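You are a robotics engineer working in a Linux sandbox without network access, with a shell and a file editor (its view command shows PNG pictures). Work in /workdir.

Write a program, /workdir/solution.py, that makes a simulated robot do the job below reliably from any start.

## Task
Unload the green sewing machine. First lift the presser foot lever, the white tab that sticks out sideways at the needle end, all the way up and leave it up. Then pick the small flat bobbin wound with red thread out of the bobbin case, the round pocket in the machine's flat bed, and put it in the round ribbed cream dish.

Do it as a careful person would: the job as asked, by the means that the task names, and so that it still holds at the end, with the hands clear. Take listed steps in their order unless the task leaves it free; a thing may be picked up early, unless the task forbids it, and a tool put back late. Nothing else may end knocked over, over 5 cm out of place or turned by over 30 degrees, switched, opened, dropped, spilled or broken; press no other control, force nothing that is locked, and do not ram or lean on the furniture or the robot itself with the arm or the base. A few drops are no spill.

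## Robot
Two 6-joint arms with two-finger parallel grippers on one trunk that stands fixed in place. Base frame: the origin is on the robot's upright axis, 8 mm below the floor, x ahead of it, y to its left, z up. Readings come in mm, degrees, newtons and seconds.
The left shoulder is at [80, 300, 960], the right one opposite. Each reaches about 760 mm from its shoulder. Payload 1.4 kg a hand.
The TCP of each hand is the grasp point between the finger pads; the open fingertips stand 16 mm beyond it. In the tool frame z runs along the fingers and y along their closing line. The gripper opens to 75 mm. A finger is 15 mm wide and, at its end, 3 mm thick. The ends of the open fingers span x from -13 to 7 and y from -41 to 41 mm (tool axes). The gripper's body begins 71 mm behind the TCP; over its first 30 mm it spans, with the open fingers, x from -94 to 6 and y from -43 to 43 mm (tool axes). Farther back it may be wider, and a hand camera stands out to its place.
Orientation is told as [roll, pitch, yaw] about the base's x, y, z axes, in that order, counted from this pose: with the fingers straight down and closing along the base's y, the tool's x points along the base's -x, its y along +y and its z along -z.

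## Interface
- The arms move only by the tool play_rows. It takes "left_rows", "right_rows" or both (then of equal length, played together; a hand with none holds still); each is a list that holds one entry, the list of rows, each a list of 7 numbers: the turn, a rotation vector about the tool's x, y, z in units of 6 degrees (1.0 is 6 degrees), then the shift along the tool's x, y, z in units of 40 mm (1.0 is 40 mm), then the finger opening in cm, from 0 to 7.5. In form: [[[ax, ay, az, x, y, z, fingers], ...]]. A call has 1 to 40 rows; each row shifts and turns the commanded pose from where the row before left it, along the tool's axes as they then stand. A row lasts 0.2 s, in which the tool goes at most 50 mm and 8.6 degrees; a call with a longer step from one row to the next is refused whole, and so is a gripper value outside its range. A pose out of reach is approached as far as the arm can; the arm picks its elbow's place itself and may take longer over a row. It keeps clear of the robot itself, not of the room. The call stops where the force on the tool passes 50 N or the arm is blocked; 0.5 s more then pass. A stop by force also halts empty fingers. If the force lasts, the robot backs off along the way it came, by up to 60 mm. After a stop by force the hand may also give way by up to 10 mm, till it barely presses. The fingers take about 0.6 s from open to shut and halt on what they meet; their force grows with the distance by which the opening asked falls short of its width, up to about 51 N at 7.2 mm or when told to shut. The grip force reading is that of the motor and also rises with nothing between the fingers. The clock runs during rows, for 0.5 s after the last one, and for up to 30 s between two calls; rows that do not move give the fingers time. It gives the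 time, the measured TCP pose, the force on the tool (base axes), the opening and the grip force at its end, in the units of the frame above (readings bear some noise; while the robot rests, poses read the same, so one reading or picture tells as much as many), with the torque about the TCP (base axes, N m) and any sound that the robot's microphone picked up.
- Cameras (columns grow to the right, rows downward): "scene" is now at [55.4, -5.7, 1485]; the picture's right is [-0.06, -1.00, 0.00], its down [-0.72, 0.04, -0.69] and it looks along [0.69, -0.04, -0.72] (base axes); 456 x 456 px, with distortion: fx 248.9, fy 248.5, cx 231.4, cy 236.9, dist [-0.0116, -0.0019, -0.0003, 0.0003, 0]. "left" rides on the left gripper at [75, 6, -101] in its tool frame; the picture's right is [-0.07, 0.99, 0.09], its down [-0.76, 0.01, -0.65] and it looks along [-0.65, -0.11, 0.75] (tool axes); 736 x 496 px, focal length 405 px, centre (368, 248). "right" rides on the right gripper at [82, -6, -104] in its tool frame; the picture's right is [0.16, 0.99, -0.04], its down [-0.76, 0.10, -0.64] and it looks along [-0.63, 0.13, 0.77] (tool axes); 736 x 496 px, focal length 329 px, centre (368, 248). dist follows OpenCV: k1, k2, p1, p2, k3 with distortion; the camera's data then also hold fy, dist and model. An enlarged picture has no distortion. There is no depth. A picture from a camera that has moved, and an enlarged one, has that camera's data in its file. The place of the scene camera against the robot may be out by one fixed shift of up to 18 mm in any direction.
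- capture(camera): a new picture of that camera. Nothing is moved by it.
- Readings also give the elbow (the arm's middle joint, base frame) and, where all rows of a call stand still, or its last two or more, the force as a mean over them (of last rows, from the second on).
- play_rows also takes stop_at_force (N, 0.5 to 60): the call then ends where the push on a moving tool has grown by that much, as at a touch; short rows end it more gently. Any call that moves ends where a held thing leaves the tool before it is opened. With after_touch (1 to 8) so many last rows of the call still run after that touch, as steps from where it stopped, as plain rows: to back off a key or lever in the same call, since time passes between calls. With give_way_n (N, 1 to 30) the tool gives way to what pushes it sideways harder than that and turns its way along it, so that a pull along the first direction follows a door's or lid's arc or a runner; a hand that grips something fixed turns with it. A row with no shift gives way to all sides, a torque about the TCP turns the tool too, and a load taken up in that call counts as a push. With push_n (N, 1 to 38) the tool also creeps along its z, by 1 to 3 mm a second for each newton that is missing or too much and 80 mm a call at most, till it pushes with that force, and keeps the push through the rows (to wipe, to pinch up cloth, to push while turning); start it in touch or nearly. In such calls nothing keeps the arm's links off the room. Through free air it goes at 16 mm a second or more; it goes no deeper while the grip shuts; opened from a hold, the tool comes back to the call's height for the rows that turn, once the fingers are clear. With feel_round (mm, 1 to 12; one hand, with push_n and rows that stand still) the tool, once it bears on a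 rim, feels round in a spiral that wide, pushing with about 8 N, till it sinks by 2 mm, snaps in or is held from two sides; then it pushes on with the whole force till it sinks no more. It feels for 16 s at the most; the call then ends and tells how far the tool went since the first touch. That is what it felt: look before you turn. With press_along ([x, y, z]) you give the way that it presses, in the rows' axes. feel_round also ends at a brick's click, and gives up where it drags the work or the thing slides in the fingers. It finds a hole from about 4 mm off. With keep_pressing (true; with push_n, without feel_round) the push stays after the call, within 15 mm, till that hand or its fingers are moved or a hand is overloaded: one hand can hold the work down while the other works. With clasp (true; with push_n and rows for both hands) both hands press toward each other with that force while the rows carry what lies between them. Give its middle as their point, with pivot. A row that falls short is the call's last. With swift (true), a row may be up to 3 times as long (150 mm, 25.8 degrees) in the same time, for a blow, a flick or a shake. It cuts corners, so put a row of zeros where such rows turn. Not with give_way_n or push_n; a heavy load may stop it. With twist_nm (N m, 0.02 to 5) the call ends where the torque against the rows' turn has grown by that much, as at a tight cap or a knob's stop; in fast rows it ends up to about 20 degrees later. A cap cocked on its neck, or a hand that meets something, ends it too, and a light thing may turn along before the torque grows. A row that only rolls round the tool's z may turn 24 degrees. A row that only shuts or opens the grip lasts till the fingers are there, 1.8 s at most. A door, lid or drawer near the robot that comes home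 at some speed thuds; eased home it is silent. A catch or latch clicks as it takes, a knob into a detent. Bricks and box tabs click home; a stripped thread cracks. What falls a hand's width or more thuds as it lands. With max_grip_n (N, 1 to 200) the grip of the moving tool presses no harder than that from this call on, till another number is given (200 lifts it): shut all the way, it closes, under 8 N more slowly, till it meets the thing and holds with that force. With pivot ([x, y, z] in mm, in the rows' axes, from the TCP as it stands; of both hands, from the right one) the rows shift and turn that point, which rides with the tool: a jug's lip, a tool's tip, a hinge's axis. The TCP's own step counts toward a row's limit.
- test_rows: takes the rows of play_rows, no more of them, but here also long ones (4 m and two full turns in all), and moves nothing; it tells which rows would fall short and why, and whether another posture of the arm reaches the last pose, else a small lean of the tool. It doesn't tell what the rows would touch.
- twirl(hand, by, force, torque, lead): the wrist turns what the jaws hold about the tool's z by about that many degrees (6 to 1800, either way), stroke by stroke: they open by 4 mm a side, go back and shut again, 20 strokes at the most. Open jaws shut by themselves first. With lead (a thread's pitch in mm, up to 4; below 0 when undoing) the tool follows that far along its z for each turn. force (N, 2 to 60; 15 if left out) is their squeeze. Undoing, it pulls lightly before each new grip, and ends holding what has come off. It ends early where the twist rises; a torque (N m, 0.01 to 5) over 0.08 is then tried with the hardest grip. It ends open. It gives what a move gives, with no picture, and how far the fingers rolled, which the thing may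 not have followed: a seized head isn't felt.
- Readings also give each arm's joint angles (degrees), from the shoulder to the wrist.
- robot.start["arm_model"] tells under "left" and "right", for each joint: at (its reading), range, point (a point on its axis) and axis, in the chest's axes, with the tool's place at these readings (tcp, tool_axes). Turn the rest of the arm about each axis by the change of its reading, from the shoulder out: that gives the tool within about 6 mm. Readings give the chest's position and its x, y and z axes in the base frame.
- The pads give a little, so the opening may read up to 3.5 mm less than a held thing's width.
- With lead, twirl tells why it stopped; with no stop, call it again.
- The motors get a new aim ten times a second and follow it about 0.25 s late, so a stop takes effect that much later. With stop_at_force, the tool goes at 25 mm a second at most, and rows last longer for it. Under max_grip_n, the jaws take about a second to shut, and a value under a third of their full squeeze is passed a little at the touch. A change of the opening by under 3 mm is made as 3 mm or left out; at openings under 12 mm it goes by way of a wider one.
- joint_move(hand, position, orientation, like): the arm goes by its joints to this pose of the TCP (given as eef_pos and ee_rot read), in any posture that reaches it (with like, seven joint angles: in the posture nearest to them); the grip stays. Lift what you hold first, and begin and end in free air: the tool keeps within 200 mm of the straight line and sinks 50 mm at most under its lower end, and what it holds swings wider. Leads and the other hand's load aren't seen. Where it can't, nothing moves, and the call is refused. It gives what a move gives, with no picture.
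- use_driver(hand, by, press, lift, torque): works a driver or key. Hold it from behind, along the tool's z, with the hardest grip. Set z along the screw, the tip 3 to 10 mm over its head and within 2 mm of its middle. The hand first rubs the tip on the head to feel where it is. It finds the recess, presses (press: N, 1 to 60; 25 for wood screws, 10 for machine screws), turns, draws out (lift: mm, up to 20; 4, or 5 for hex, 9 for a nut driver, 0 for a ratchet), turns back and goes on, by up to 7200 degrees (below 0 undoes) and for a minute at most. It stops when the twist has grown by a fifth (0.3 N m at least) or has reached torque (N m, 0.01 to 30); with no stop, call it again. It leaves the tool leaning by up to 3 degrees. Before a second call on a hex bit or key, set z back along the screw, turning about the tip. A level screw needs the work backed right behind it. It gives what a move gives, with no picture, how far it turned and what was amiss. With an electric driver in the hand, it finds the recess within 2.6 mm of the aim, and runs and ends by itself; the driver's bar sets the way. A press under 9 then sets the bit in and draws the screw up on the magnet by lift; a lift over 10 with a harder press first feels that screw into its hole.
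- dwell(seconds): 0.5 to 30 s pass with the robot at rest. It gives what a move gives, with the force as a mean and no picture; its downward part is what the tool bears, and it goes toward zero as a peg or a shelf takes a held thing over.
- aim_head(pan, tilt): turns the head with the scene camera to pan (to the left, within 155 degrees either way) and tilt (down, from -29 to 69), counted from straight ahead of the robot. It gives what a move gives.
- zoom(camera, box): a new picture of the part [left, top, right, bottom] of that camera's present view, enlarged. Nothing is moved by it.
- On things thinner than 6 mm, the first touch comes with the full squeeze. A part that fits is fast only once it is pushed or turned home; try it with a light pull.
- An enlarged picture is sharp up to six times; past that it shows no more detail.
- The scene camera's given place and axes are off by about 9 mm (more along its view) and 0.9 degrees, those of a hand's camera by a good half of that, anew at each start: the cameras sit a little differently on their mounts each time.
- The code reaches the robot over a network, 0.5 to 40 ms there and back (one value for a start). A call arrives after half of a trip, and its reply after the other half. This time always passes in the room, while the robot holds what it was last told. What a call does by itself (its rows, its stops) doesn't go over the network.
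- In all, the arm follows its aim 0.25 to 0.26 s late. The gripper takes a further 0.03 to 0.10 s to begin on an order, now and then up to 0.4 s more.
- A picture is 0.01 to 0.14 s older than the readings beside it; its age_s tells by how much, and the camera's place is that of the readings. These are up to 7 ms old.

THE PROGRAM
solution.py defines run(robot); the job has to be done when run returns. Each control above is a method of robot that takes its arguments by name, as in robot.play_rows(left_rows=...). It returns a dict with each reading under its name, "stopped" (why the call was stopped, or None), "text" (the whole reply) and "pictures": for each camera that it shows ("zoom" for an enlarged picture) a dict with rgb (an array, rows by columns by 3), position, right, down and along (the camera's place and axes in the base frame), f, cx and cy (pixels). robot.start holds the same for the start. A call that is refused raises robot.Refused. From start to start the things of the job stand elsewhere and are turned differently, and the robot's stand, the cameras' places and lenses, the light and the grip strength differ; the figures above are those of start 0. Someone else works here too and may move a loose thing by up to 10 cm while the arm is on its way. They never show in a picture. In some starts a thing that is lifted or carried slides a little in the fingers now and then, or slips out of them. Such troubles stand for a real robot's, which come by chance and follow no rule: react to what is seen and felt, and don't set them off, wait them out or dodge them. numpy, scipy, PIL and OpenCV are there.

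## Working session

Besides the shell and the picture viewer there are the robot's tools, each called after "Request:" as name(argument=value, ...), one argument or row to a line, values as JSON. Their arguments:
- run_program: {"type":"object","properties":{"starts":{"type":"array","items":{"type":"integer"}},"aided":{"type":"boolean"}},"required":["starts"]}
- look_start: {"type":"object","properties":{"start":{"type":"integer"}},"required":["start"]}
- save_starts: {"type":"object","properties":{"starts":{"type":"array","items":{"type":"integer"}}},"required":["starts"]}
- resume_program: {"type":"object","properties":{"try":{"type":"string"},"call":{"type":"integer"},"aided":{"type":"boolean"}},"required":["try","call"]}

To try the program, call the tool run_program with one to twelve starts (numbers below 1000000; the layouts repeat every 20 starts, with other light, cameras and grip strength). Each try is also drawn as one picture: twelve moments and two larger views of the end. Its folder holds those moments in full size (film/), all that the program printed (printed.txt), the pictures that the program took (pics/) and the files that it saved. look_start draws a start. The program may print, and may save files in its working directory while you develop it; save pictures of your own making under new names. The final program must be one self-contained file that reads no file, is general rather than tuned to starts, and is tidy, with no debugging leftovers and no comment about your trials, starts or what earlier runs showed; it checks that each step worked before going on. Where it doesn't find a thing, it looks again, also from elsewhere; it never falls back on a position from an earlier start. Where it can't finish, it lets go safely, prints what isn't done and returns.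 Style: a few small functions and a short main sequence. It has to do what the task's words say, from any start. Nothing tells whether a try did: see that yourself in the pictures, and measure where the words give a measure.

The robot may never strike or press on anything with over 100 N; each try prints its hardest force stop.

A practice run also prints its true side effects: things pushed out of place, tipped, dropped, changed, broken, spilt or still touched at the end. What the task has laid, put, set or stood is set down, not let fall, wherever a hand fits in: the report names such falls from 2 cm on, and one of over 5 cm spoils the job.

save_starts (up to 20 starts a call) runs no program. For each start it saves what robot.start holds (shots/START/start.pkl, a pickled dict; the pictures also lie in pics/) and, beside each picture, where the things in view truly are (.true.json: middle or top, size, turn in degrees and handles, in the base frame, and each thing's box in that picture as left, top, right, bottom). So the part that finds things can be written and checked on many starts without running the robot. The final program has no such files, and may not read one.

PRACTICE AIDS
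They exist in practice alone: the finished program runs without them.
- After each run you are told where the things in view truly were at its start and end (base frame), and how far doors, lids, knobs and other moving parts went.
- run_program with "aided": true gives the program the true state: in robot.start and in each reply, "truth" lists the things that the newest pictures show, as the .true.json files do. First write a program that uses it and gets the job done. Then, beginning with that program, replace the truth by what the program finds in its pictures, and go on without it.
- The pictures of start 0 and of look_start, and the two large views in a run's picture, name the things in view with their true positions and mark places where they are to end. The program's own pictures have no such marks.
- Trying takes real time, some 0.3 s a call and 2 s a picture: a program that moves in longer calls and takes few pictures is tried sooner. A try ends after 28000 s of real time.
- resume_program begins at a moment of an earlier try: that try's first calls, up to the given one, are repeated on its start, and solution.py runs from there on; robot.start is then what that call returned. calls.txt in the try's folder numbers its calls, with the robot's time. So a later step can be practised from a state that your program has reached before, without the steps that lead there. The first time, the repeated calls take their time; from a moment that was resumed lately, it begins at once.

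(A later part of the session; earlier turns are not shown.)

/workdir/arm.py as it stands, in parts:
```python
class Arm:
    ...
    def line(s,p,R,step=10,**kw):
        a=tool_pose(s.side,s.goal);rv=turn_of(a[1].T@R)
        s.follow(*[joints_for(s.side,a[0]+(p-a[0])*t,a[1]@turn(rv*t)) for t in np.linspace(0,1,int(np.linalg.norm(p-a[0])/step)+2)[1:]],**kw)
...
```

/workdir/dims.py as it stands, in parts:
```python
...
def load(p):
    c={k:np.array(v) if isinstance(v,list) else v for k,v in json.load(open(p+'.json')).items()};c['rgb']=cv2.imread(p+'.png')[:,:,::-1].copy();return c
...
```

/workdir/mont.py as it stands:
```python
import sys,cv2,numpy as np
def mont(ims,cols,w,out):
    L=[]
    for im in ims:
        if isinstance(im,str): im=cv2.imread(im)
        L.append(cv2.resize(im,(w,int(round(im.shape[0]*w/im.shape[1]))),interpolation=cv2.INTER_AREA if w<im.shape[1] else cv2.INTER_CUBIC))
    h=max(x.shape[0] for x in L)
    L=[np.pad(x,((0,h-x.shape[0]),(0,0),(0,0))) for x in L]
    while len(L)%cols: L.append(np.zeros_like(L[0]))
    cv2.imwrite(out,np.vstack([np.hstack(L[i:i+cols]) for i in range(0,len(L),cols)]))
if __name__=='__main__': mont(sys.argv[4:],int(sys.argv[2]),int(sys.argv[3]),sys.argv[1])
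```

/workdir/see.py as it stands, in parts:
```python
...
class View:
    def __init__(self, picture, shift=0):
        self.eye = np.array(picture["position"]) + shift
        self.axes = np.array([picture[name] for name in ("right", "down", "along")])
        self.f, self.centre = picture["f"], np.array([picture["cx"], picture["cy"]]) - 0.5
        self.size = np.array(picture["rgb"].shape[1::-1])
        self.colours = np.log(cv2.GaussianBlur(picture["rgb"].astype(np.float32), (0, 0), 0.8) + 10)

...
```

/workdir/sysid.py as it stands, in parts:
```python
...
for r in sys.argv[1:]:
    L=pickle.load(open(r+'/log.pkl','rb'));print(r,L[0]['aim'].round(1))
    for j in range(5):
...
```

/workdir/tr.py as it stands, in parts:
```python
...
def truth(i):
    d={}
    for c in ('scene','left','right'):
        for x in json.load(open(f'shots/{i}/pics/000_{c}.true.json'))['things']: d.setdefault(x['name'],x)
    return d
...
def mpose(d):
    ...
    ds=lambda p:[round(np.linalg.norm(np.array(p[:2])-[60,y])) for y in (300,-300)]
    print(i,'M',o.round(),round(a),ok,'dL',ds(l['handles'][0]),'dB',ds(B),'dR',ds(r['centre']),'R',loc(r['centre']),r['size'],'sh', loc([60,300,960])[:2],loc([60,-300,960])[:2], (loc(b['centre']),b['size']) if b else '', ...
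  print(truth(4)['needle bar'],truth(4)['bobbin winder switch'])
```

View /workdir/v/a.png

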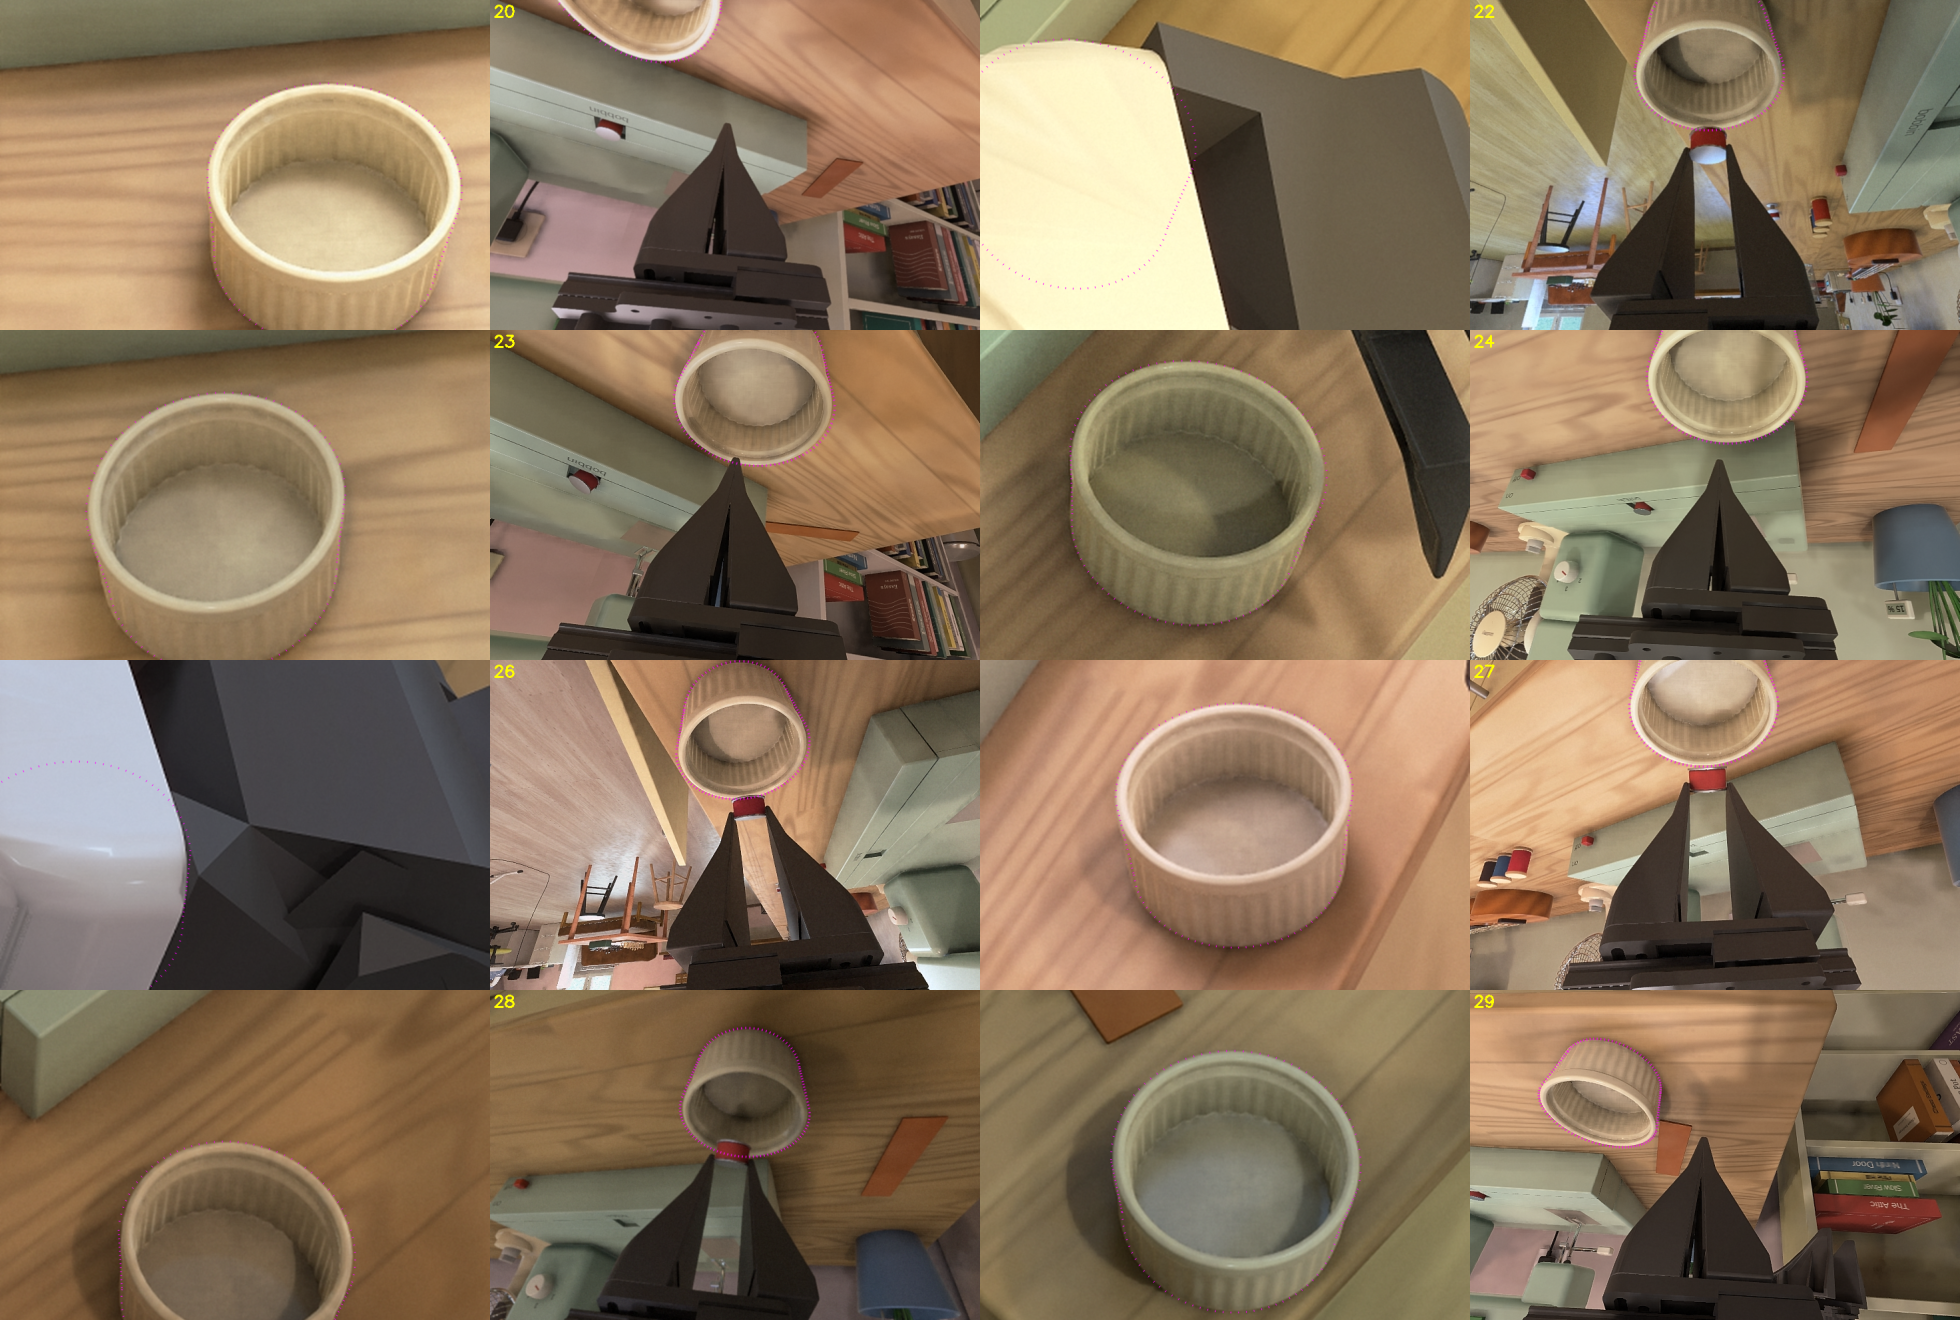

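```bash
cd /workdir && cat > main.py <<'E'
"""Unload the sewing machine: raise the presser foot lever, then move the bobbin to the dish.

Things are found by fitting their outlines to colour edges. The arms are soft and their readings
are off, so each approach is measured anew by the hand's camera, against the fingertips.
Lengths are in mm, angles in degrees. The machine's own frame has its origin on the table under
the middle of the bed, x toward its back, y toward the needle end and z up.
"""
import functools
import itertools
from collections import namedtuple

import cv2
import numpy as np
from scipy.spatial.transform import Rotation

UP = np.array([0.0, 0.0, 1.0])

# The robot. Shapes of the hand are in tool axes; balls are (x, y, z, radius).
ARM_BASE = {"left": np.array([60.0, 300.0, 960.0]), "right": np.array([60.0, -300.0, 960.0])}
SHOULDER_OUT, UPPER_ARM, FOREARM, WRIST_LINK, ELBOW_KINK = 20.0, 264.0, 252.3, 73.9, 13.76
JOINT_LOW, JOINT_HIGH = np.array([-120, -35, 24, -83, -80, -113]), np.array([120, 115, 168, 83, 80, 113])
FINGERS_DOWN = np.diag([-1.0, 1.0, -1.0])
WRIST = np.array([-43.9, 0.0, -166.4])
BEFORE_CHEST = np.array([230.0, 0.0, 1000.0])
FINGER_EDGE = np.array([(-17, 0, 1), (-4, 0, 16), (6.2, 0, 16), (6.8, 2.7, 16), (5.8, 7.6, -8)])
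FINGER_HULL = np.array([*itertools.product((-5, 8), (-1, 4), [17]), *itertools.product((-70, 10), (-1, 28), [-72])])
PALM_HULL = np.array([*itertools.product((-94, 10), (-50, 50), (-101, -64))])
HAND_BALLS = np.array([(0, -22, 8, 6), (0, 22, 8, 6), *itertools.product((-4, -84), (-36, 36), [-76], [10]),
                       (82, 0, -104, 24), (35, 0, -110, 10), (-44, 0, -115, 36), (-44, 0, -166, 40)])

# The machine in its own frame. Boxes are (low corner, high corner, rounding).
BODY = [((-135, -190, 0), (-50, 190, 60), 1), ((-65, -190, 0), (135, 190, 60), 6),
        ((-30, -190, 185), (70, 140, 255), 14), ((-35, -190, 55), (75, -90, 200), 14),
        ((-25, 75, 135), (65, 140, 200), 10)]
BED_HALF, BED_TOP = np.array([135, 190]), 60
BED_INLAYS = [((-50, 75), (40, 135)), ((-113, -3), (-87, 23))]
TAB, TAB_BOX, TAB_TRAVEL = np.array([17.0, 165.0, 109.0]), ((-10, -12, -5), (10, 12, 5), 3), 13
POCKET, RED_SWITCH = np.array([-100.0, 10.0, 60.0]), np.array([-141.0, -145.0, 18.0])
TABLE_HEIGHT = 780

# The bobbin and the dish; the dish's (radius, height) are scaled to what is seen.
THREAD_RADIUS, FLANGE_RADIUS, THREAD_HALF, BOBBIN_HALF = 9.55, 10.35, 5, 6
DISH_FOOT, DISH_RIM, DISH_FLOOR = (41, 1), (45, 45), 8

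# Weights of log red, green and blue under which a thing stands out from what is around it.
GREEN, RED, CREAM, DARK = np.array([(-8, 8, 0), (2, -3, 1), (-2, 0, 4), (1, -3, 0)], np.float32)

# A way to hold the hand: the point of the tool that is aimed, its roll, and its possible and best lean.
Grip = namedtuple("Grip", "point roll leans best_lean")
WEDGE = Grip(np.array([-2.0, 0.0, 10.0]), -90, range(64, 78, 2), 71)
PINCH = Grip(np.array([-3.0, 0.0, 14.5]), 0, range(10, 52, 2), 20)


class Trouble(Exception):
    """A step did not work."""


# ---------------------------------------------------------------- geometry

def unit(vectors):
    return vectors / np.linalg.norm(vectors, axis=-1, keepdims=True)


def turn(vector):
    return Rotation.from_rotvec(vector, degrees=True).as_matrix()


def turn_of(matrix):
    return Rotation.from_matrix(matrix).as_rotvec(degrees=True)


def bearing(vector):
    return np.degrees(np.arctan2(vector[1], vector[0]))


def attitude(yaw, lean, roll=0):
    """Tool axes with the fingers leaning from straight down toward the bearing yaw."""
    return turn(yaw * UP) @ turn([0, -lean, 0]) @ FINGERS_DOWN @ turn(roll * UP)


def grid(reaches, steps):
    return np.array([*itertools.product(*(np.arange(-r, r + 0.1, s) for r, s in zip(reaches, steps)))])


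class Pose:
    def __init__(self, place, axes):
        self.place, self.axes = np.array(place, float), axes

    def at(self, points):
        return np.asarray(points) @ self.axes.T + self.place

    def own(self, points):
        return (points - self.place) @ np.linalg.inv(self.axes).T

    def moved(self, shift):
        return Pose(self.place + shift, self.axes)

    def backed(self, back, up):
        return self.moved(up * UP - back * self.axes[:, 2])


def chain(side, joints):
    """Shoulder, elbow, knuckle and wrist of an arm, and its tool's axes."""
    swing = turn(joints[0] * UP)
    slopes = np.radians([90, joints[1], joints[1:3].sum() - ELBOW_KINK, joints[1:4].sum()])
    links = np.c_[np.sin(slopes), np.zeros(4), np.cos(slopes)] * np.c_[[SHOULDER_OUT, UPPER_ARM, FOREARM, WRIST_LINK]]
    hand = Rotation.from_euler("YXZ", [joints[1:4].sum(), -joints[4], joints[5]], degrees=True)
    return ARM_BASE[side] + np.cumsum(links @ swing.T, axis=0), swing @ hand.as_matrix()


def tool_pose(side, joints):
    points, axes = chain(side, joints)
    return Pose(points[-1] - axes @ WRIST, axes)


def joints_for(side, tool):
    wrist = tool.at(WRIST) - ARM_BASE[side]
    swing = turn(bearing(wrist) * UP)
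    slope, aside, roll = Rotation.from_matrix(swing.T @ tool.axes).as_euler("YXZ", degrees=True)
    out, _, high = wrist @ swing - turn([0, slope, 0])[:, 2] * WRIST_LINK - [SHOULDER_OUT, 0, 0]
    bend = np.arccos(np.clip((out**2 + high**2 - UPPER_ARM**2 - FOREARM**2) / (2 * UPPER_ARM * FOREARM), -1, 1))
    shoulder = np.degrees(np.arctan2(out, high) - np.angle(UPPER_ARM + FOREARM * np.exp(1j * bend)))
    elbow = np.degrees(bend) + ELBOW_KINK
    return np.array([bearing(wrist), shoulder, elbow, slope % 360 - shoulder - elbow, -aside, roll])


# ---------------------------------------------------------------- outlines
# An outline is a function of the eye's place in the thing's frame. It gives very short strokes
# (pairs of points) that run clockwise round the thing as the eye sees it.

def strokes(corners, spacing=np.inf, least=1):
    found = []
    for start, end in itertools.pairwise(np.array(corners, float)):
        count = int(np.linalg.norm(end - start) / spacing) + least
        points = start + (end - start) * np.c_[np.arange(count) + 0.5] / count
        found.append(np.stack([points, points + unit(end - start) / 100], axis=1))
    return np.concatenate(found)


@functools.cache
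def box_edges(low, high, rounding):
    """Strokes both ways along each edge of a box, and the sides of the box that meet there."""
    edges, sides = [], []
    for start, end in itertools.permutations(grid((1, 1, 1), (2, 2, 2)), 2):
        if (start != end).sum() == 1:
            edges.append(strokes([np.where(signs > 0, high, low) - signs * rounding for signs in (start, end)], 1.5))
            sides += [start + end] * len(edges[-1])
    return np.concatenate(edges), np.array(sides)


def box_outline(eye, box):
    edges, sides = box_edges(*box)
    outward = unit(np.cross(edges[:, 1] - edges[:, 0], edges[:, 0] - eye))
    return (edges + box[2] * outward[:, None])[(outward * sides >= 0).all(axis=1)]


def first_hit(eye, points):
    """The share of the way to each point at which the line of sight meets the machine."""
    hits = []
    for low, high, rounding in BODY:
        faces = np.array([low, high]) + np.c_[[1, -1]] * (0.43 * rounding + 0.3)
        shares = (faces[:, None] - eye) / (points - eye)
        enter, leave = shares.min(axis=0).max(axis=1), shares.max(axis=0).min(axis=1)
        hits.append(np.where((enter < leave) & (leave > 0), enter, np.inf))
    return np.min(hits, axis=0)


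def machine_outline(eye):
    def in_sight(parts, share):
        shape = np.concatenate(parts)
        cells = np.round(unit(shape[:, 0] - eye) * 100) @ [1, 1e3, 1e6]
        shape = shape[np.unique(cells, return_index=True)[1]]
        return shape[first_hit(eye, shape[:, 0]) >= share]

    inlays = [strokes(np.c_[[a, c, c, a, a], [b, b, d, d, b], [BED_TOP] * 5], 1) for (a, b), (c, d) in BED_INLAYS]
    return np.concatenate([in_sight([box_outline(eye, box) for box in BODY], np.inf), in_sight(inlays, 1)])


def half_ring(eye, radius, height, near=True):
    angles = np.linspace(0, 2 * np.pi, 72, endpoint=False)[:, None] + [0, 1e-3]
    ring = np.stack([radius * np.cos(angles), radius * np.sin(angles), np.full_like(angles, height)], axis=-1)
    return ring[(ring[:, 0, :2] @ eye[:2] > radius**2) == near]


def flanks(eye, foot, top):
    """The two straight sides of a cone, given (radius, height) at its foot and top."""
    ends = np.array([(top[0], 0, top[1]), (foot[0], 0, foot[1])])
    aside = np.degrees(np.arccos(min(1, top[0] / np.hypot(*eye[:2]))))
    return [strokes(ends[::sign] @ turn((bearing(eye) + sign * aside) * UP).T, least=16) for sign in (-1, 1)]


def thread_outline(eye, sunk):
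    """The red band of the bobbin; of one sunk in the pocket, its upper half."""
    ends = [half_ring(eye, FLANGE_RADIUS if sign * eye[2] > THREAD_HALF else THREAD_RADIUS, sign * THREAD_HALF)[:, ::sign]
            for sign in ((1,) if sunk else (1, -1))]
    return np.concatenate(ends + flanks(eye, (THREAD_RADIUS, -1 if sunk else -4), (THREAD_RADIUS, 3)))


def dish_outline(eye):
    arcs = [half_ring(eye, *DISH_RIM, near=False)[:, ::-1], half_ring(eye, *DISH_FOOT)[:, ::-1]]
    return np.concatenate(arcs + flanks(eye, DISH_FOOT, DISH_RIM))


# ---------------------------------------------------------------- seeing

class View:
    """A picture, as logarithms of its colours, with its camera."""

    def __init__(self, picture, camera_error=0):
        self.eye = np.array(picture["position"]) + camera_error
        self.axes = np.array([picture[name] for name in ("right", "down", "along")])
        self.f, self.centre = picture["f"], np.array([picture["cx"], picture["cy"]]) - 0.5
        self.size = np.array(picture["rgb"].shape[1::-1])
        self.colours = np.log(cv2.GaussianBlur(picture["rgb"].astype(np.float32), (0, 0), 0.8) + 10)

    def pixel(self, points):
        seen = (points - self.eye) @ self.axes.T
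        return seen[..., :2] / np.maximum(seen[..., 2:], 1) * self.f + self.centre

    def box(self, point, radius):
        """The part of the picture that holds a ball."""
        share = np.clip(2 * radius * self.f / ((point - self.eye) @ self.axes[2]) / self.size[1], 1 / 6, 1)
        corner = np.clip(self.pixel(point) - share * self.size / 2, 0, (1 - share) * self.size)
        return np.r_[corner, corner + share * self.size].astype(int).tolist()

    def blank(self, points):
        cv2.fillConvexPoly(self.colours, cv2.convexHull(self.pixel(points).astype(np.int32)), (np.nan,) * 3)

    def edge(self, shape):
        """Pixels and outward normals of strokes."""
        ends = self.pixel(shape)
        return ends[..., 0, :], unit(ends[..., 1, :] - ends[..., 0, :])[..., ::-1] * [1, -1]

    def contrast(self, pixels, normals, tint):
        """How much more of the tint there is inside than outside; without one, any change of colour."""
        inside, outside = (cv2.remap(self.colours, (pixels + sign * normals).astype(np.float32), None,
                                     cv2.INTER_LINEAR, borderValue=(np.nan,) * 3) for sign in (-1, 1))
        return 3 * np.linalg.norm(inside - outside, axis=-1) if tint is None else (inside - outside) @ tint


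def best(found):
    return max(found, key=lambda scored: scored[0])


def search(view, outline, tint, guess, shifts, span):
    """Score and pose of the shift that gives an outline most contrast, taken span pixels to each side."""
    shape = guess.at(outline(guess.own(view.eye)))
    shape = shape[(np.abs(view.pixel(shape[:, 0]) / view.size - 0.5) < 0.8).all(axis=1)]
    if len(shape) < 20:
        return 0, guess
    pixels, normals = view.edge(shape[::len(shape) // 150 + 1] + shifts[:, None, None])
    scores = np.nansum(np.tanh(view.contrast(pixels, normals * span, tint)), axis=1) / pixels.shape[1]
    return scores.max(), guess.moved(shifts[scores.argmax()])


def nearest_edges(view, shape, tint, span):
    """For each stroke the strongest edge within span pixels: its pixel, normal and weight (NaN out of sight)."""
    pixels, normals = view.edge(shape)
    steps = np.linspace(-span, span, 2 * int(2 * span) + 1)
    found = view.contrast(pixels[:, None] + normals[:, None] * steps[:, None], 1.5 * normals[:, None], tint)
    hidden = np.isnan(found[:, len(steps) // 2])
    found = np.nan_to_num(found).clip(0) * (1 - (steps / span) ** 4 / 2)
    weights = np.where(hidden, np.nan, np.tanh(1.5 * found.max(axis=1)) ** 2)
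    return pixels + normals * steps[found.argmax(axis=1), None], normals, weights


def fit(view, outline, tint, guess, spans, shift=30, tilt=0, spin=0, stretch=0):
    """Pull an outline onto the edges near it; gives the share of it that lies on one, and the pose.

    The last four tell how far the guess may be off (mm, degrees, percent of width and height).
    """
    def posed(change):
        return Pose(guess.place + change[:3], turn(change[3:6]) @ guess.axes * (1 + change[[6, 6, 7]] / 100))

    def misses(change):
        return ((view.pixel(posed(change).at(shape[:, 0])) - edges) * normals).sum(axis=1) / span * 4

    prior = 1 / (np.r_[np.broadcast_to(shift, 3), tilt, tilt, spin, stretch, stretch] + 1e-3) ** 2
    change = np.zeros(8)
    for span in spans:
        shape = outline(posed(change).own(view.eye))
        if len(shape) < 20:
            return 0, guess
        edges, normals, weights = nearest_edges(view, posed(change).at(shape), tint, span)
        for _ in range(4):
            miss = misses(change)
            slopes = np.array([misses(change + step) - miss for step in np.eye(8) / 100]) * 100
            trusted = slopes * np.nan_to_num(weights) / (1 + miss**2) ** 2 / 10
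            change = change - np.linalg.solve(trusted @ slopes.T + np.diag(prior), trusted @ miss + prior * change)
    on_edge = (np.abs(misses(change)) < 2) & (weights > 0.15)
    return on_edge.sum() / max(np.isfinite(weights).sum(), 40), posed(change)


def find_machine(view):
    """The machine anywhere on the table."""
    starts = [search(view, machine_outline, GREEN, Pose([x, y, TABLE_HEIGHT], turn(yaw * UP)),
                     grid((120, 120, 0), (20, 20, 1)), view.f / 60)
              for x in (550, 810) for y in (-390, -130, 130, 390) for yaw in range(-110, 111, 10)]
    starts.sort(key=lambda scored: -scored[0])
    return best(fit(view, machine_outline, GREEN, start, (8, 5, 3, 3), spin=10) for _, start in starts[:4])


def find_machine_near(view, guess, spot):
    """The machine from close by, where the guess may be shifted and tipped about one of its spots."""
    def outline(eye):
        return machine_outline(eye + spot) - spot

    starts = [search(view, outline, GREEN, Pose(guess.at(spot), turn(tip) @ guess.axes),
                     grid((40, 40, 40), (8, 8, 8)), view.f / 30)[1]
              for tip in np.vstack([np.zeros(3), grid((3, 3, 3), (6, 6, 6))])]
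    score, pose = best(fit(view, outline, GREEN, start, (24, 16, 12, 8, 5, 3), tilt=6, spin=6) for start in starts)
    return score, Pose(pose.at(-spot), pose.axes)


def find_fingers(view, tool, width):
    edge = FINGER_EDGE + [0, width / 2, 0]
    shape = np.concatenate([strokes(edge, least=15), strokes(edge[::-1] * [1, -1, 1], least=15)])
    _, start = search(view, lambda eye: shape, DARK, tool, grid((14, 14, 24), (1, 1, 4)) @ view.axes, view.f / 200)
    return fit(view, lambda eye: shape, DARK, start, view.f / np.array([120, 140, 200, 280, 350]), 10, 0.3, 0.3)


def tab_rise(view, machine):
    """How far the lever's tab stands above its lowest place."""
    def outline(eye):
        return box_outline(eye, TAB_BOX)

    shifts = (grid((2, 2, 9), (2, 1, 0.5)) + TAB_TRAVEL / 2 * UP) @ machine.axes.T
    _, start = search(view, outline, None, Pose(machine.at(TAB), machine.axes), shifts, 1.5)
    return machine.own(fit(view, outline, None, start, (3, 2), shift=2)[1].place)[2] - TAB[2]


def find_bobbin(view, machine, spot):
    """The bobbin near a spot: seated in the pocket, lying flat, or standing on its rim."""
    def attempt(axes, sunk, tilt):
        outline = functools.partial(thread_outline, sunk=sunk)
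        shifts = grid((10, 10, 16), (1, 1, 8)) @ [*view.axes[:2], unit(machine.at(spot) - view.eye)]
        _, start = search(view, outline, RED, Pose(machine.at(spot), axes), shifts, view.f / 150)
        return fit(view, outline, RED, start, view.f / np.array([90, 120, 140, 200, 280, 350]), 30, tilt, tilt)

    found = attempt(machine.axes, np.linalg.norm(spot - POCKET) < 15, 1)
    if found[0] > 0.7:
        return found
    return best([found] + [attempt(machine.axes @ turn(yaw * UP) @ turn([tip, 0, 0]), False, 20)
                           for tip in (25, 90) for yaw in range(0, 360, 30)])


def find_dish(view, guess, reaches, **slack):
    """The dish within reaches (x, y, z) of a guess."""
    pixels_per_mm = view.f / np.linalg.norm(guess.place - view.eye)
    _, start = search(view, dish_outline, CREAM, guess, grid(reaches, (5, 5, 10)), 4 * pixels_per_mm)
    return fit(view, dish_outline, CREAM, start, np.maximum(2, pixels_per_mm * np.array([7, 5, 3.5, 2.5, 2])), **slack)


def support_height(spot):
    return BED_TOP if (np.abs(spot[:2]) < BED_HALF).all() else 0


def red_spots(view, machine):
    """Where red things as small as the bobbin lie on the bed or the table, in the machine's frame."""
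    _, _, boxes, centres = cv2.connectedComponentsWithStats((view.colours @ RED > 1.3).astype(np.uint8))
    eye, spots = machine.own(view.eye), []
    for box, centre in zip(boxes[1:], centres[1:]):
        ray = np.r_[centre - view.centre, view.f] @ view.axes @ machine.axes
        for level in (BED_TOP, 0):
            mm_per_pixel = (level + 4 - eye[2]) / ray[2]
            spot = eye + ray * mm_per_pixel + 7 * unit(ray * [1, 1, 0])
            if support_height(spot) == level:
                if 10 < box[2:4].max() * mm_per_pixel < 32 and np.linalg.norm(spot - RED_SWITCH) > 45:
                    spots.append(spot)
                break
    return spots


# ---------------------------------------------------------------- planning

def gaps(side, joints, machine, dish=None):
    """Room between parts of the arm and the table, the machine, whatever stands behind the tab, and the dish."""
    (_, elbow, knuckle, wrist), axes = chain(side, joints)
    motor = wrist - 60 * (axes @ turn(-joints[5] * UP))[:, 0]
    points = machine.own(np.vstack([wrist + (HAND_BALLS[:, :3] - WRIST) @ axes.T, motor, knuckle, (knuckle + elbow) / 2]))
    found = [points[:, 2], 60 - points[:, 0]]
    found += [np.linalg.norm(points - points.clip(low, high), axis=1) for low, high, _ in BODY]
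    if dish:
        beyond = np.c_[np.linalg.norm((points - dish.place)[:, :2], axis=1), points[:, 2]] - DISH_RIM
        found.append(np.linalg.norm(beyond.clip(0), axis=1))
    return np.min(found, axis=0) - np.r_[HAND_BALLS[:, 3], 36, 45, 50]


def plan_grip(side, machine, spot, grip, dish=None):
    """Score and pose of the handiest way to bring the grip's point to a spot of the machine's frame."""
    def scored(swerve, lean):
        axes = machine.axes @ attitude(ahead + swerve, lean, grip.roll)
        tool = Pose(machine.at(spot) - axes @ grip.point, axes)
        joints = joints_for(side, tool)
        tight = np.maximum(JOINT_LOW + [12, 12, 22, 12, 12, 12] - joints, joints - JOINT_HIGH + 12).clip(0)
        short = np.linalg.norm(tool_pose(side, joints.clip(JOINT_LOW, JOINT_HIGH)).place - tool.place)
        close = (25 - gaps(side, joints, machine, dish)).clip(0)
        return -(tight @ tight + close @ close + 100 * short + swerve**2 / 30 + (lean - grip.best_lean) ** 2), tool

    ahead = bearing(spot - machine.own(ARM_BASE[side]))
    return best(scored(swerve, lean) for swerve in range(-72, 73, 4) for lean in grip.leans)


def plan_route(side, machine, start, end):
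    """Joint angles on the way from start to end, raised or drawn forward as far as the machine requires."""
    def scored(up, forward):
        top = max(tool.place[2] for tool in ends) + up
        vias = [tool.moved((top - tool.place[2]) * UP - forward * machine.axes[:, 0]) for tool in ends]
        way = [start, *(joints_for(side, via).clip(JOINT_LOW, JOINT_HIGH) for via in vias), end]
        close = [margin - np.min([gaps(side, joints, machine) for joints in np.linspace(*leg, 10)], axis=0)
                 for leg, margin in zip(itertools.pairwise(way), (25, 35, 25))]
        return -(np.square(np.clip(close, 0, None)).sum() + 3 * (up + forward)), way[1:]

    ends = [tool_pose(side, start), tool_pose(side, end)]
    return best(scored(up, forward) for up in (0, 30, 70, 130) for forward in (0, 50, 100))[1]
E
cat > dev.py <<'E'
import pickle,glob,sys,time
exec(open('main.py').read())
from tr import truth,start,mpose
from mont import mont
np.set_printoptions(suppress=True,precision=1,linewidth=220)
def logs(pat):
    for r in sorted(glob.glob(pat)):
        try: yield r.split('start')[-1],{e['tag']:e for e in pickle.load(open(r+'/log.pkl','rb'))}
        except FileNotFoundError: pass
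def draw(pic,view,items,text='',k=1):
    im=cv2.resize(pic['rgb'][:,:,::-1],None,fx=k,fy=k,interpolation=cv2.INTER_CUBIC)
    for outline,pose,col in items:
        px,n=view.edge(pose.at(outline(pose.own(view.eye))))
        for p,m in zip((px+.5)*k-.5,n):
            if np.abs(p).max()<5000: cv2.line(im,tuple((p*16).astype(int).tolist()),tuple(((p+m*3)*16).astype(int).tolist()),col,1,cv2.LINE_AA,4)
    cv2.putText(im,text,(5,25),0,.8,(0,255,255),2);return im
def undist(p):
    if 'dist' not in p: return p
    K=np.array([[p['f'],0,p['cx']-.5],[0,p.get('fy',p['f']),p['cy']-.5],[0,0,1]]);N=K.copy();N[1,1]=p['f']
    return dict(p,rgb=cv2.undistort(p['rgb'],K,np.array(p['dist']),None,N))
def tpose(n):
    o,a,_=mpose(truth(int(n)%20));return Pose(o,turn([0,0,a]))
E
cat > t8.py <<'E'
exec(open('dev.py').read())
np.set_printoptions(precision=0)
def yl(M,T):
    z=T.axes[:,2]@M.axes;return int(bearing(z)),int(round(np.degrees(np.arccos(-z[2]))))
for i in range(20):
    M=tpose(i);d=truth(i);r=d['ramekin'];D=Pose(M.own(np.r_[r['centre'][:2],M.place[2]]),np.eye(3));t=time.time();o=f'{i:2}'
    for spot,g,bk,dish in ((TAB-26*UP,WEDGE,(90,25),D),(POCKET,PINCH,(60,20),D),(D.place+14*UP,PINCH,(50,35),None)):
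        if dish: s,T,side=best((*plan_grip(sd,M,spot,g,dish),sd) for sd in ARM_BASE)
        else: s,T=plan_grip(side,M,spot,g)
        q=joints_for(side,T);F=T.backed(*bk);qf=joints_for(side,F)
        sh=lambda q,T:int(np.linalg.norm(tool_pose(side,q.clip(JOINT_LOW,JOINT_HIGH)).place-T.place))
        o+=f' | {side[0]} {yl(M,T)} {q[1:].astype(int).tolist()} sh{sh(q,T)},{sh(qf,F)} g{int(gaps(side,q,M,dish)[2:].min())}'.replace(', ',',')
        if g is WEDGE and 'potted money plant' in d:
            o+=' pl%d'%(np.linalg.norm((T.at(HAND_BALLS[:,:3])-d['potted money plant']['centre'])[:,:2],axis=1)-HAND_BALLS[:,3]).min()
    print(o)
print(time.time()-t,truth(10)['potted money plant'])
E
python t8.py
```

```text
 0 | l (-12,76) [89,20,-5,11,-92] sh31,0 g-1 | r (11,36) [64,37,41,0,0] sh0,0 g41 | r (20,18) [51,67,42,0,0] sh0,0 g69
 1 | l (-39,66) [22,156,-62,21,-100] sh0,1 g29 pl145 | l (-87,16) [56,49,57,-2,7] sh0,0 g24 | l (-95,18) [40,90,30,0,0] sh0,0 g62
 2 | l (-39,66) [21,158,-62,27,-103] sh0,0 g29 pl147 | l (-87,16) [56,51,56,-1,3] sh0,0 g25 | l (-100,18) [43,85,32,0,0] sh0,0 g72
 3 | l (-6,72) [82,31,-5,10,-93] sh0,0 g5 | r (18,36) [63,40,40,0,0] sh0,0 g37 | r (30,18) [57,56,47,0,0] sh0,0 g67
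 4 | r (-28,64) [50,87,-21,-18,-80] sh0,0 g25 pl178 | r (-30,32) [59,46,42,2,-3] sh0,0 g24 | r (-27,18) [32,101,28,0,0] sh0,0 g60
 5 | r (-28,64) [70,50,-2,-17,-81] sh0,0 g25 pl194 | r (-32,46) [69,34,29,0,0] sh0,0 g48 | r (-15,18) [34,98,28,0,0] sh0,0 g76
 6 | l (-40,66) [28,133,-45,25,-102] sh0,0 g28 pl128 | l (-80,36) [62,41,39,0,0] sh0,0 g21 | l (-95,18) [30,103,27,0,0] sh0,0 g76
 7 | l (-43,68) [60,72,-19,24,-100] sh0,0 g23 pl92 | r (-33,50) [81,13,34,0,0] sh78,0 g1 | r (-33,18) [52,67,42,0,0] sh0,0 g76
 8 | r (-27,64) [71,49,-2,-21,-78] sh0,0 g24 pl171 | r (-27,42) [65,43,29,0,0] sh0,0 g44 | r (-15,18) [40,91,30,0,0] sh0,0 g74
 9 | r (-31,66) [72,45,-3,-17,-81] sh0,0 g25 pl164 | r (-34,50) [72,29,27,0,0] sh0,0 g47 | r (-8,18) [29,106,26,0,0] sh0,0 g76
10 | l (-41,66) [25,141,-49,26,-102] sh0,0 g26 pl89 | l (-86,30) [60,43,46,-2,3] sh0,0 g22 | l (-97,18) [41,86,34,0,0] sh0,0 g72
11 | l (-42,66) [46,102,-33,19,-99] sh0,0 g24 pl101 | r (-25,44) [69,35,31,0,0] sh0,0 g48 | r (0,18) [37,95,28,0,0] sh0,0 g76
12 | l (-31,66) [63,66,-15,-8,-86] sh0,0 g25 | l (-43,50) [78,20,31,0,0] sh30,0 g2 | l (-47,24) [63,47,44,0,0] sh0,0 g63
13 | l (-42,64) [17,158,-58,21,-100] sh0,0 g23 pl185 | l (-85,16) [54,54,55,-1,3] sh0,0 g24 | l (-106,18) [13,133,15,0,0] sh0,0 g76
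14 | l (-39,66) [52,91,-28,15,-96] sh0,0 g30 pl132 | r (-12,48) [69,38,24,7,-6] sh0,0 g27 | r (-12,18) [57,59,44,0,0] sh0,0 g62
15 | l (-10,68) [78,36,-2,10,-94] sh0,0 g11 | r (13,42) [64,41,32,0,0] sh0,0 g51 | r (37,32) [65,44,37,0,0] sh0,0 g45
16 | l (-39,64) [16,165,-61,27,-104] sh0,20 g27 pl126 | l (-88,16) [47,68,48,-1,3] sh0,0 g26 | l (-106,18) [24,119,18,0,0] sh0,0 g73
17 | r (-24,64) [74,42,0,-8,-85] sh0,0 g22 pl172 | r (-36,50) [81,13,34,0,0] sh83,0 g45 | r (-25,18) [47,76,37,0,0] sh0,0 g73
18 | l (-43,68) [40,118,-45,20,-98] sh0,0 g24 pl118 | r (-25,42) [68,36,32,0,0] sh0,0 g45 | r (-1,18) [35,99,27,0,0] sh0,0 g76
19 | l (-12,68) [78,36,-2,10,-94] sh0,0 g11 | r (10,42) [64,42,31,0,0] sh0,0 g53 | r (27,20) [61,49,48,0,0] sh0,0 g72
0.8460445404052734 {'name': 'potted money plant', 'centre': [363.0, 573.0, 912.0], 'size': [152.0, 176.0, 251.0], 'yaw': 47.0, 'tilt': 0, 'foot_top_z': [787.0, 1038.0], 'box': [100, 186, 143, 217]}
```

```bash
cd /workdir && python - <<'E'
s=open('main.py').read()
s=s.replace("-90, range(64, 78, 2), 71)","-90, range(62, 80, 2), 71)").replace("np.array([-3.0, 0.0, 14.5]), 0, range(10, 52, 2), 20)","np.array([2.0, 0.0, 13.0]), 0, range(10, 68, 2), 20)")
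s=s.replace("(2 * UPPER_ARM * FOREARM), -1, 1))\n","(2 * UPPER_ARM * FOREARM), -1, 1))\n    bend = max(bend, np.radians(least_elbow - ELBOW_KINK))\n")
s=s.replace("def joints_for(side, tool):","def joints_for(side, tool, least_elbow=JOINT_LOW[2]):")
a=s.index("def gaps(");b=s.index("def plan_route")
s=s[:a]+'''def gaps(side, joints, machine, dish=None):
    """Room between parts of the arm and the table, whatever stands behind the tab, the machine and the dish."""
    (_, elbow, knuckle, wrist), axes = chain(side, joints)
    motor = wrist - 60 * (axes @ turn(-joints[5] * UP))[:, 0]
    points = machine.own(np.vstack([wrist + (HAND_BALLS[:, :3] - WRIST) @ axes.T, motor, knuckle, (knuckle + elbow) / 2]))
    found = [points[:, 2], 50 - points[:, 0]]
    found += [np.linalg.norm(points - points.clip(low, high), axis=1) for low, high, _ in BODY]
    if dish:
        beside = np.linalg.norm((points - dish.place)[:, :2], axis=1) - DISH_RIM[0] * dish.axes[0, 0]
        found.append(np.hypot(beside, (points[:, 2] - DISH_RIM[1] * dish.axes[2, 2]).clip(0)))
    return np.min(found, axis=0) - np.r_[HAND_BALLS[:, 3], 36, 45, 50]


def plan_grip(side, machine, spot, grip, dish=None):
    """Score and pose of the handiest way to bring the grip's point to a spot of the machine's frame."""
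    def scored(swerve, lean):
        axes = machine.axes @ attitude(ahead + swerve, lean, grip.roll)
        tool = Pose(machine.at(spot) - axes @ grip.point, axes)
        joints = joints_for(side, tool)
        tight = np.exp(-np.minimum(joints - JOINT_LOW, JOINT_HIGH - joints).clip(-30) / 6).sum()
        short = np.linalg.norm(tool_pose(side, joints.clip(JOINT_LOW, JOINT_HIGH)).place - tool.place)
        close = np.exp(-gaps(side, joints, machine, dish) / 9).sum()
        awkward = swerve**2 / 30 + ahead**2 / 10 + (lean - grip.best_lean) ** 2 / 3
        return -(400 * tight + 700 * close + 200 * short + awkward), tool

    ahead = bearing(spot - machine.own(ARM_BASE[side]))
    return best(scored(swerve, lean) for swerve in range(-72, 73, 4) for lean in grip.leans)


'''+s[b:]
s=s.replace("(82, 0, -104, 24)","(84, 0, -106, 20)")
open('main.py','w').write(s)
E
python t8.py; python -c "
from tr import *
print(start(0)['arm_model']['left']['joints'] if 'joints' in start(0)['arm_model']['left'] else start(0)['arm_model']['left'])" | cut -c1-1200
```

```text
 0 | l (-12,76) [88,24,-7,11,-92] sh1,0 g-1 | r (11,38) [63,40,37,0,0] sh0,0 g40 | r (20,20) [50,69,39,0,0] sh0,0 g70
 1 | l (-35,62) [17,153,-49,25,-104] sh0,0 g23 pl149 | l (-87,22) [50,63,44,-3,7] sh0,0 g23 | l (-95,20) [40,92,27,0,0] sh0,0 g62
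 2 | l (-39,62) [16,156,-51,26,-105] sh0,0 g15 pl145 | l (-91,20) [52,59,48,-2,7] sh0,0 g27 | l (-100,20) [42,87,29,0,0] sh0,0 g72
 3 | l (-6,70) [84,26,0,10,-93] sh0,0 g8 | r (14,38) [62,43,36,-2,3] sh0,0 g38 | r (30,20) [56,58,44,0,0] sh0,0 g68
 4 | r (-28,62) [50,86,-17,-17,-80] sh0,0 g28 pl177 | r (-18,34) [59,46,41,9,-14] sh0,0 g28 | r (-27,20) [32,102,25,0,0] sh0,0 g61
 5 | r (-28,62) [70,46,1,-16,-80] sh0,0 g28 pl192 | r (-32,48) [68,38,25,0,0] sh0,0 g48 | r (-15,20) [34,100,25,0,0] sh0,0 g77
 6 | l (-40,66) [28,133,-45,25,-102] sh0,0 g18 pl128 | l (-64,38) [63,40,39,11,-14] sh0,0 g21 | l (-95,20) [30,105,24,0,0] sh0,0 g77
 7 | r (-22,62) [74,39,4,-8,-85] sh0,0 g24 pl121 | r (-9,60) [71,38,13,25,-15] sh0,0 g21 | r (-33,20) [51,69,39,0,0] sh0,0 g77
 8 | r (-27,62) [71,46,1,-21,-78] sh0,0 g27 pl170 | r (-27,42) [67,38,32,0,0] sh0,0 g39 | r (-15,20) [39,92,27,0,0] sh0,0 g75
 9 | r (-27,62) [71,44,2,-12,-83] sh0,0 g27 pl168 | r (-34,52) [71,33,22,0,0] sh0,0 g48 | r (-8,20) [28,107,23,0,0] sh0,0 g77
10 | l (-41,66) [25,141,-49,26,-102] sh0,0 g16 pl89 | l (-78,32) [59,46,42,2,-3] sh0,0 g19 | l (-97,20) [40,88,31,0,0] sh0,0 g72
11 | r (-14,62) [72,45,0,-8,-85] sh0,0 g21 pl139 | r (-25,46) [68,38,27,0,0] sh0,0 g48 | r (0,20) [36,96,26,0,0] sh0,0 g77
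12 | l (-31,62) [63,62,-7,-8,-85] sh0,0 g30 | l (-27,56) [71,37,16,15,-11] sh0,0 g16 | l (-47,26) [62,50,41,0,0] sh0,0 g65
13 | l (-38,62) [15,156,-50,26,-105] sh0,0 g18 pl189 | l (-89,20) [50,61,47,-2,7] sh0,0 g26 | l (-106,20) [12,134,12,0,0] sh0,0 g77
14 | r (-1,66) [80,33,0,0,-90] sh0,0 g15 pl197 | r (-8,50) [69,39,22,10,-9] sh0,0 g38 | r (-12,20) [56,61,41,0,0] sh0,0 g63
15 | l (-10,66) [79,31,2,10,-94] sh0,0 g15 | r (13,42) [67,35,34,0,0] sh0,0 g47 | r (37,32) [68,39,39,0,0] sh0,0 g51
16 | l (-39,62) [13,164,-55,26,-105] sh0,0 g15 pl124 | l (-92,18) [46,70,45,-2,7] sh0,0 g28 | l (-106,20) [23,120,15,0,0] sh0,0 g73
17 | r (-20,62) [73,42,2,-3,-88] sh0,0 g23 pl177 | r (-36,56) [73,32,17,0,0] sh0,0 g38 | r (-25,20) [46,78,34,0,0] sh0,0 g73
18 | r (-21,62) [73,42,2,-16,-80] sh0,0 g23 pl150 | r (-25,44) [66,40,28,0,0] sh0,0 g44 | r (-1,20) [35,100,24,0,0] sh0,0 g77
19 | l (-12,66) [79,32,2,10,-94] sh0,0 g15 | r (10,42) [66,37,34,0,0] sh0,0 g48 | r (27,22) [60,52,45,0,0] sh0,0 g73
1.1160459518432617 {'name': 'potted money plant', 'centre': [363.0, 573.0, 912.0], 'size': [152.0, 176.0, 251.0], 'yaw': 47.0, 'tilt': 0, 'foot_top_z': [787.0, 1038.0], 'box': [100, 186, 143, 217]}
{'at': [0.13, 26.74, 0.0, 93.18, 60.0, 89.69, -0.2], 'range': [[-148.0, 173.0], [-88.0, 118.0], [0.0, 0.0], [2.0, 175.0], [-88.0, 88.0], [2.0, 178.0], [-118.0, 118.0]], 'point': [[60.0, 300.0, -40.9], [80.0, 299.9, 0.0], [80.0, 299.9, 0.0], [198.8, 299.7, 235.8], [441.1, 299.1, 165.5], [480.6, 299.1, 91.6], [441.2, 299.0, 56.2]], 'axis': [[0.0, 0.0, -1.0], [0.0022, 1.0, 0.0], [0.0, 0.0, 0.0], [0.0022, 1.0, 0.0], [0.0022, 1.0, 0.0], [1.0, -0.0022, 0.0013], [-0.0012, 0.0054, 1.0]], 'slides': [False, False, False, False, False, False, False], 'tcp': [397.4, 298.5, -74.8], 'tool_axes': [[-1.0, 0.0058, -0.0013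], [0.0058, 1.0, -0.0054], [0.0012, -0.0054, -1.0]]}
```

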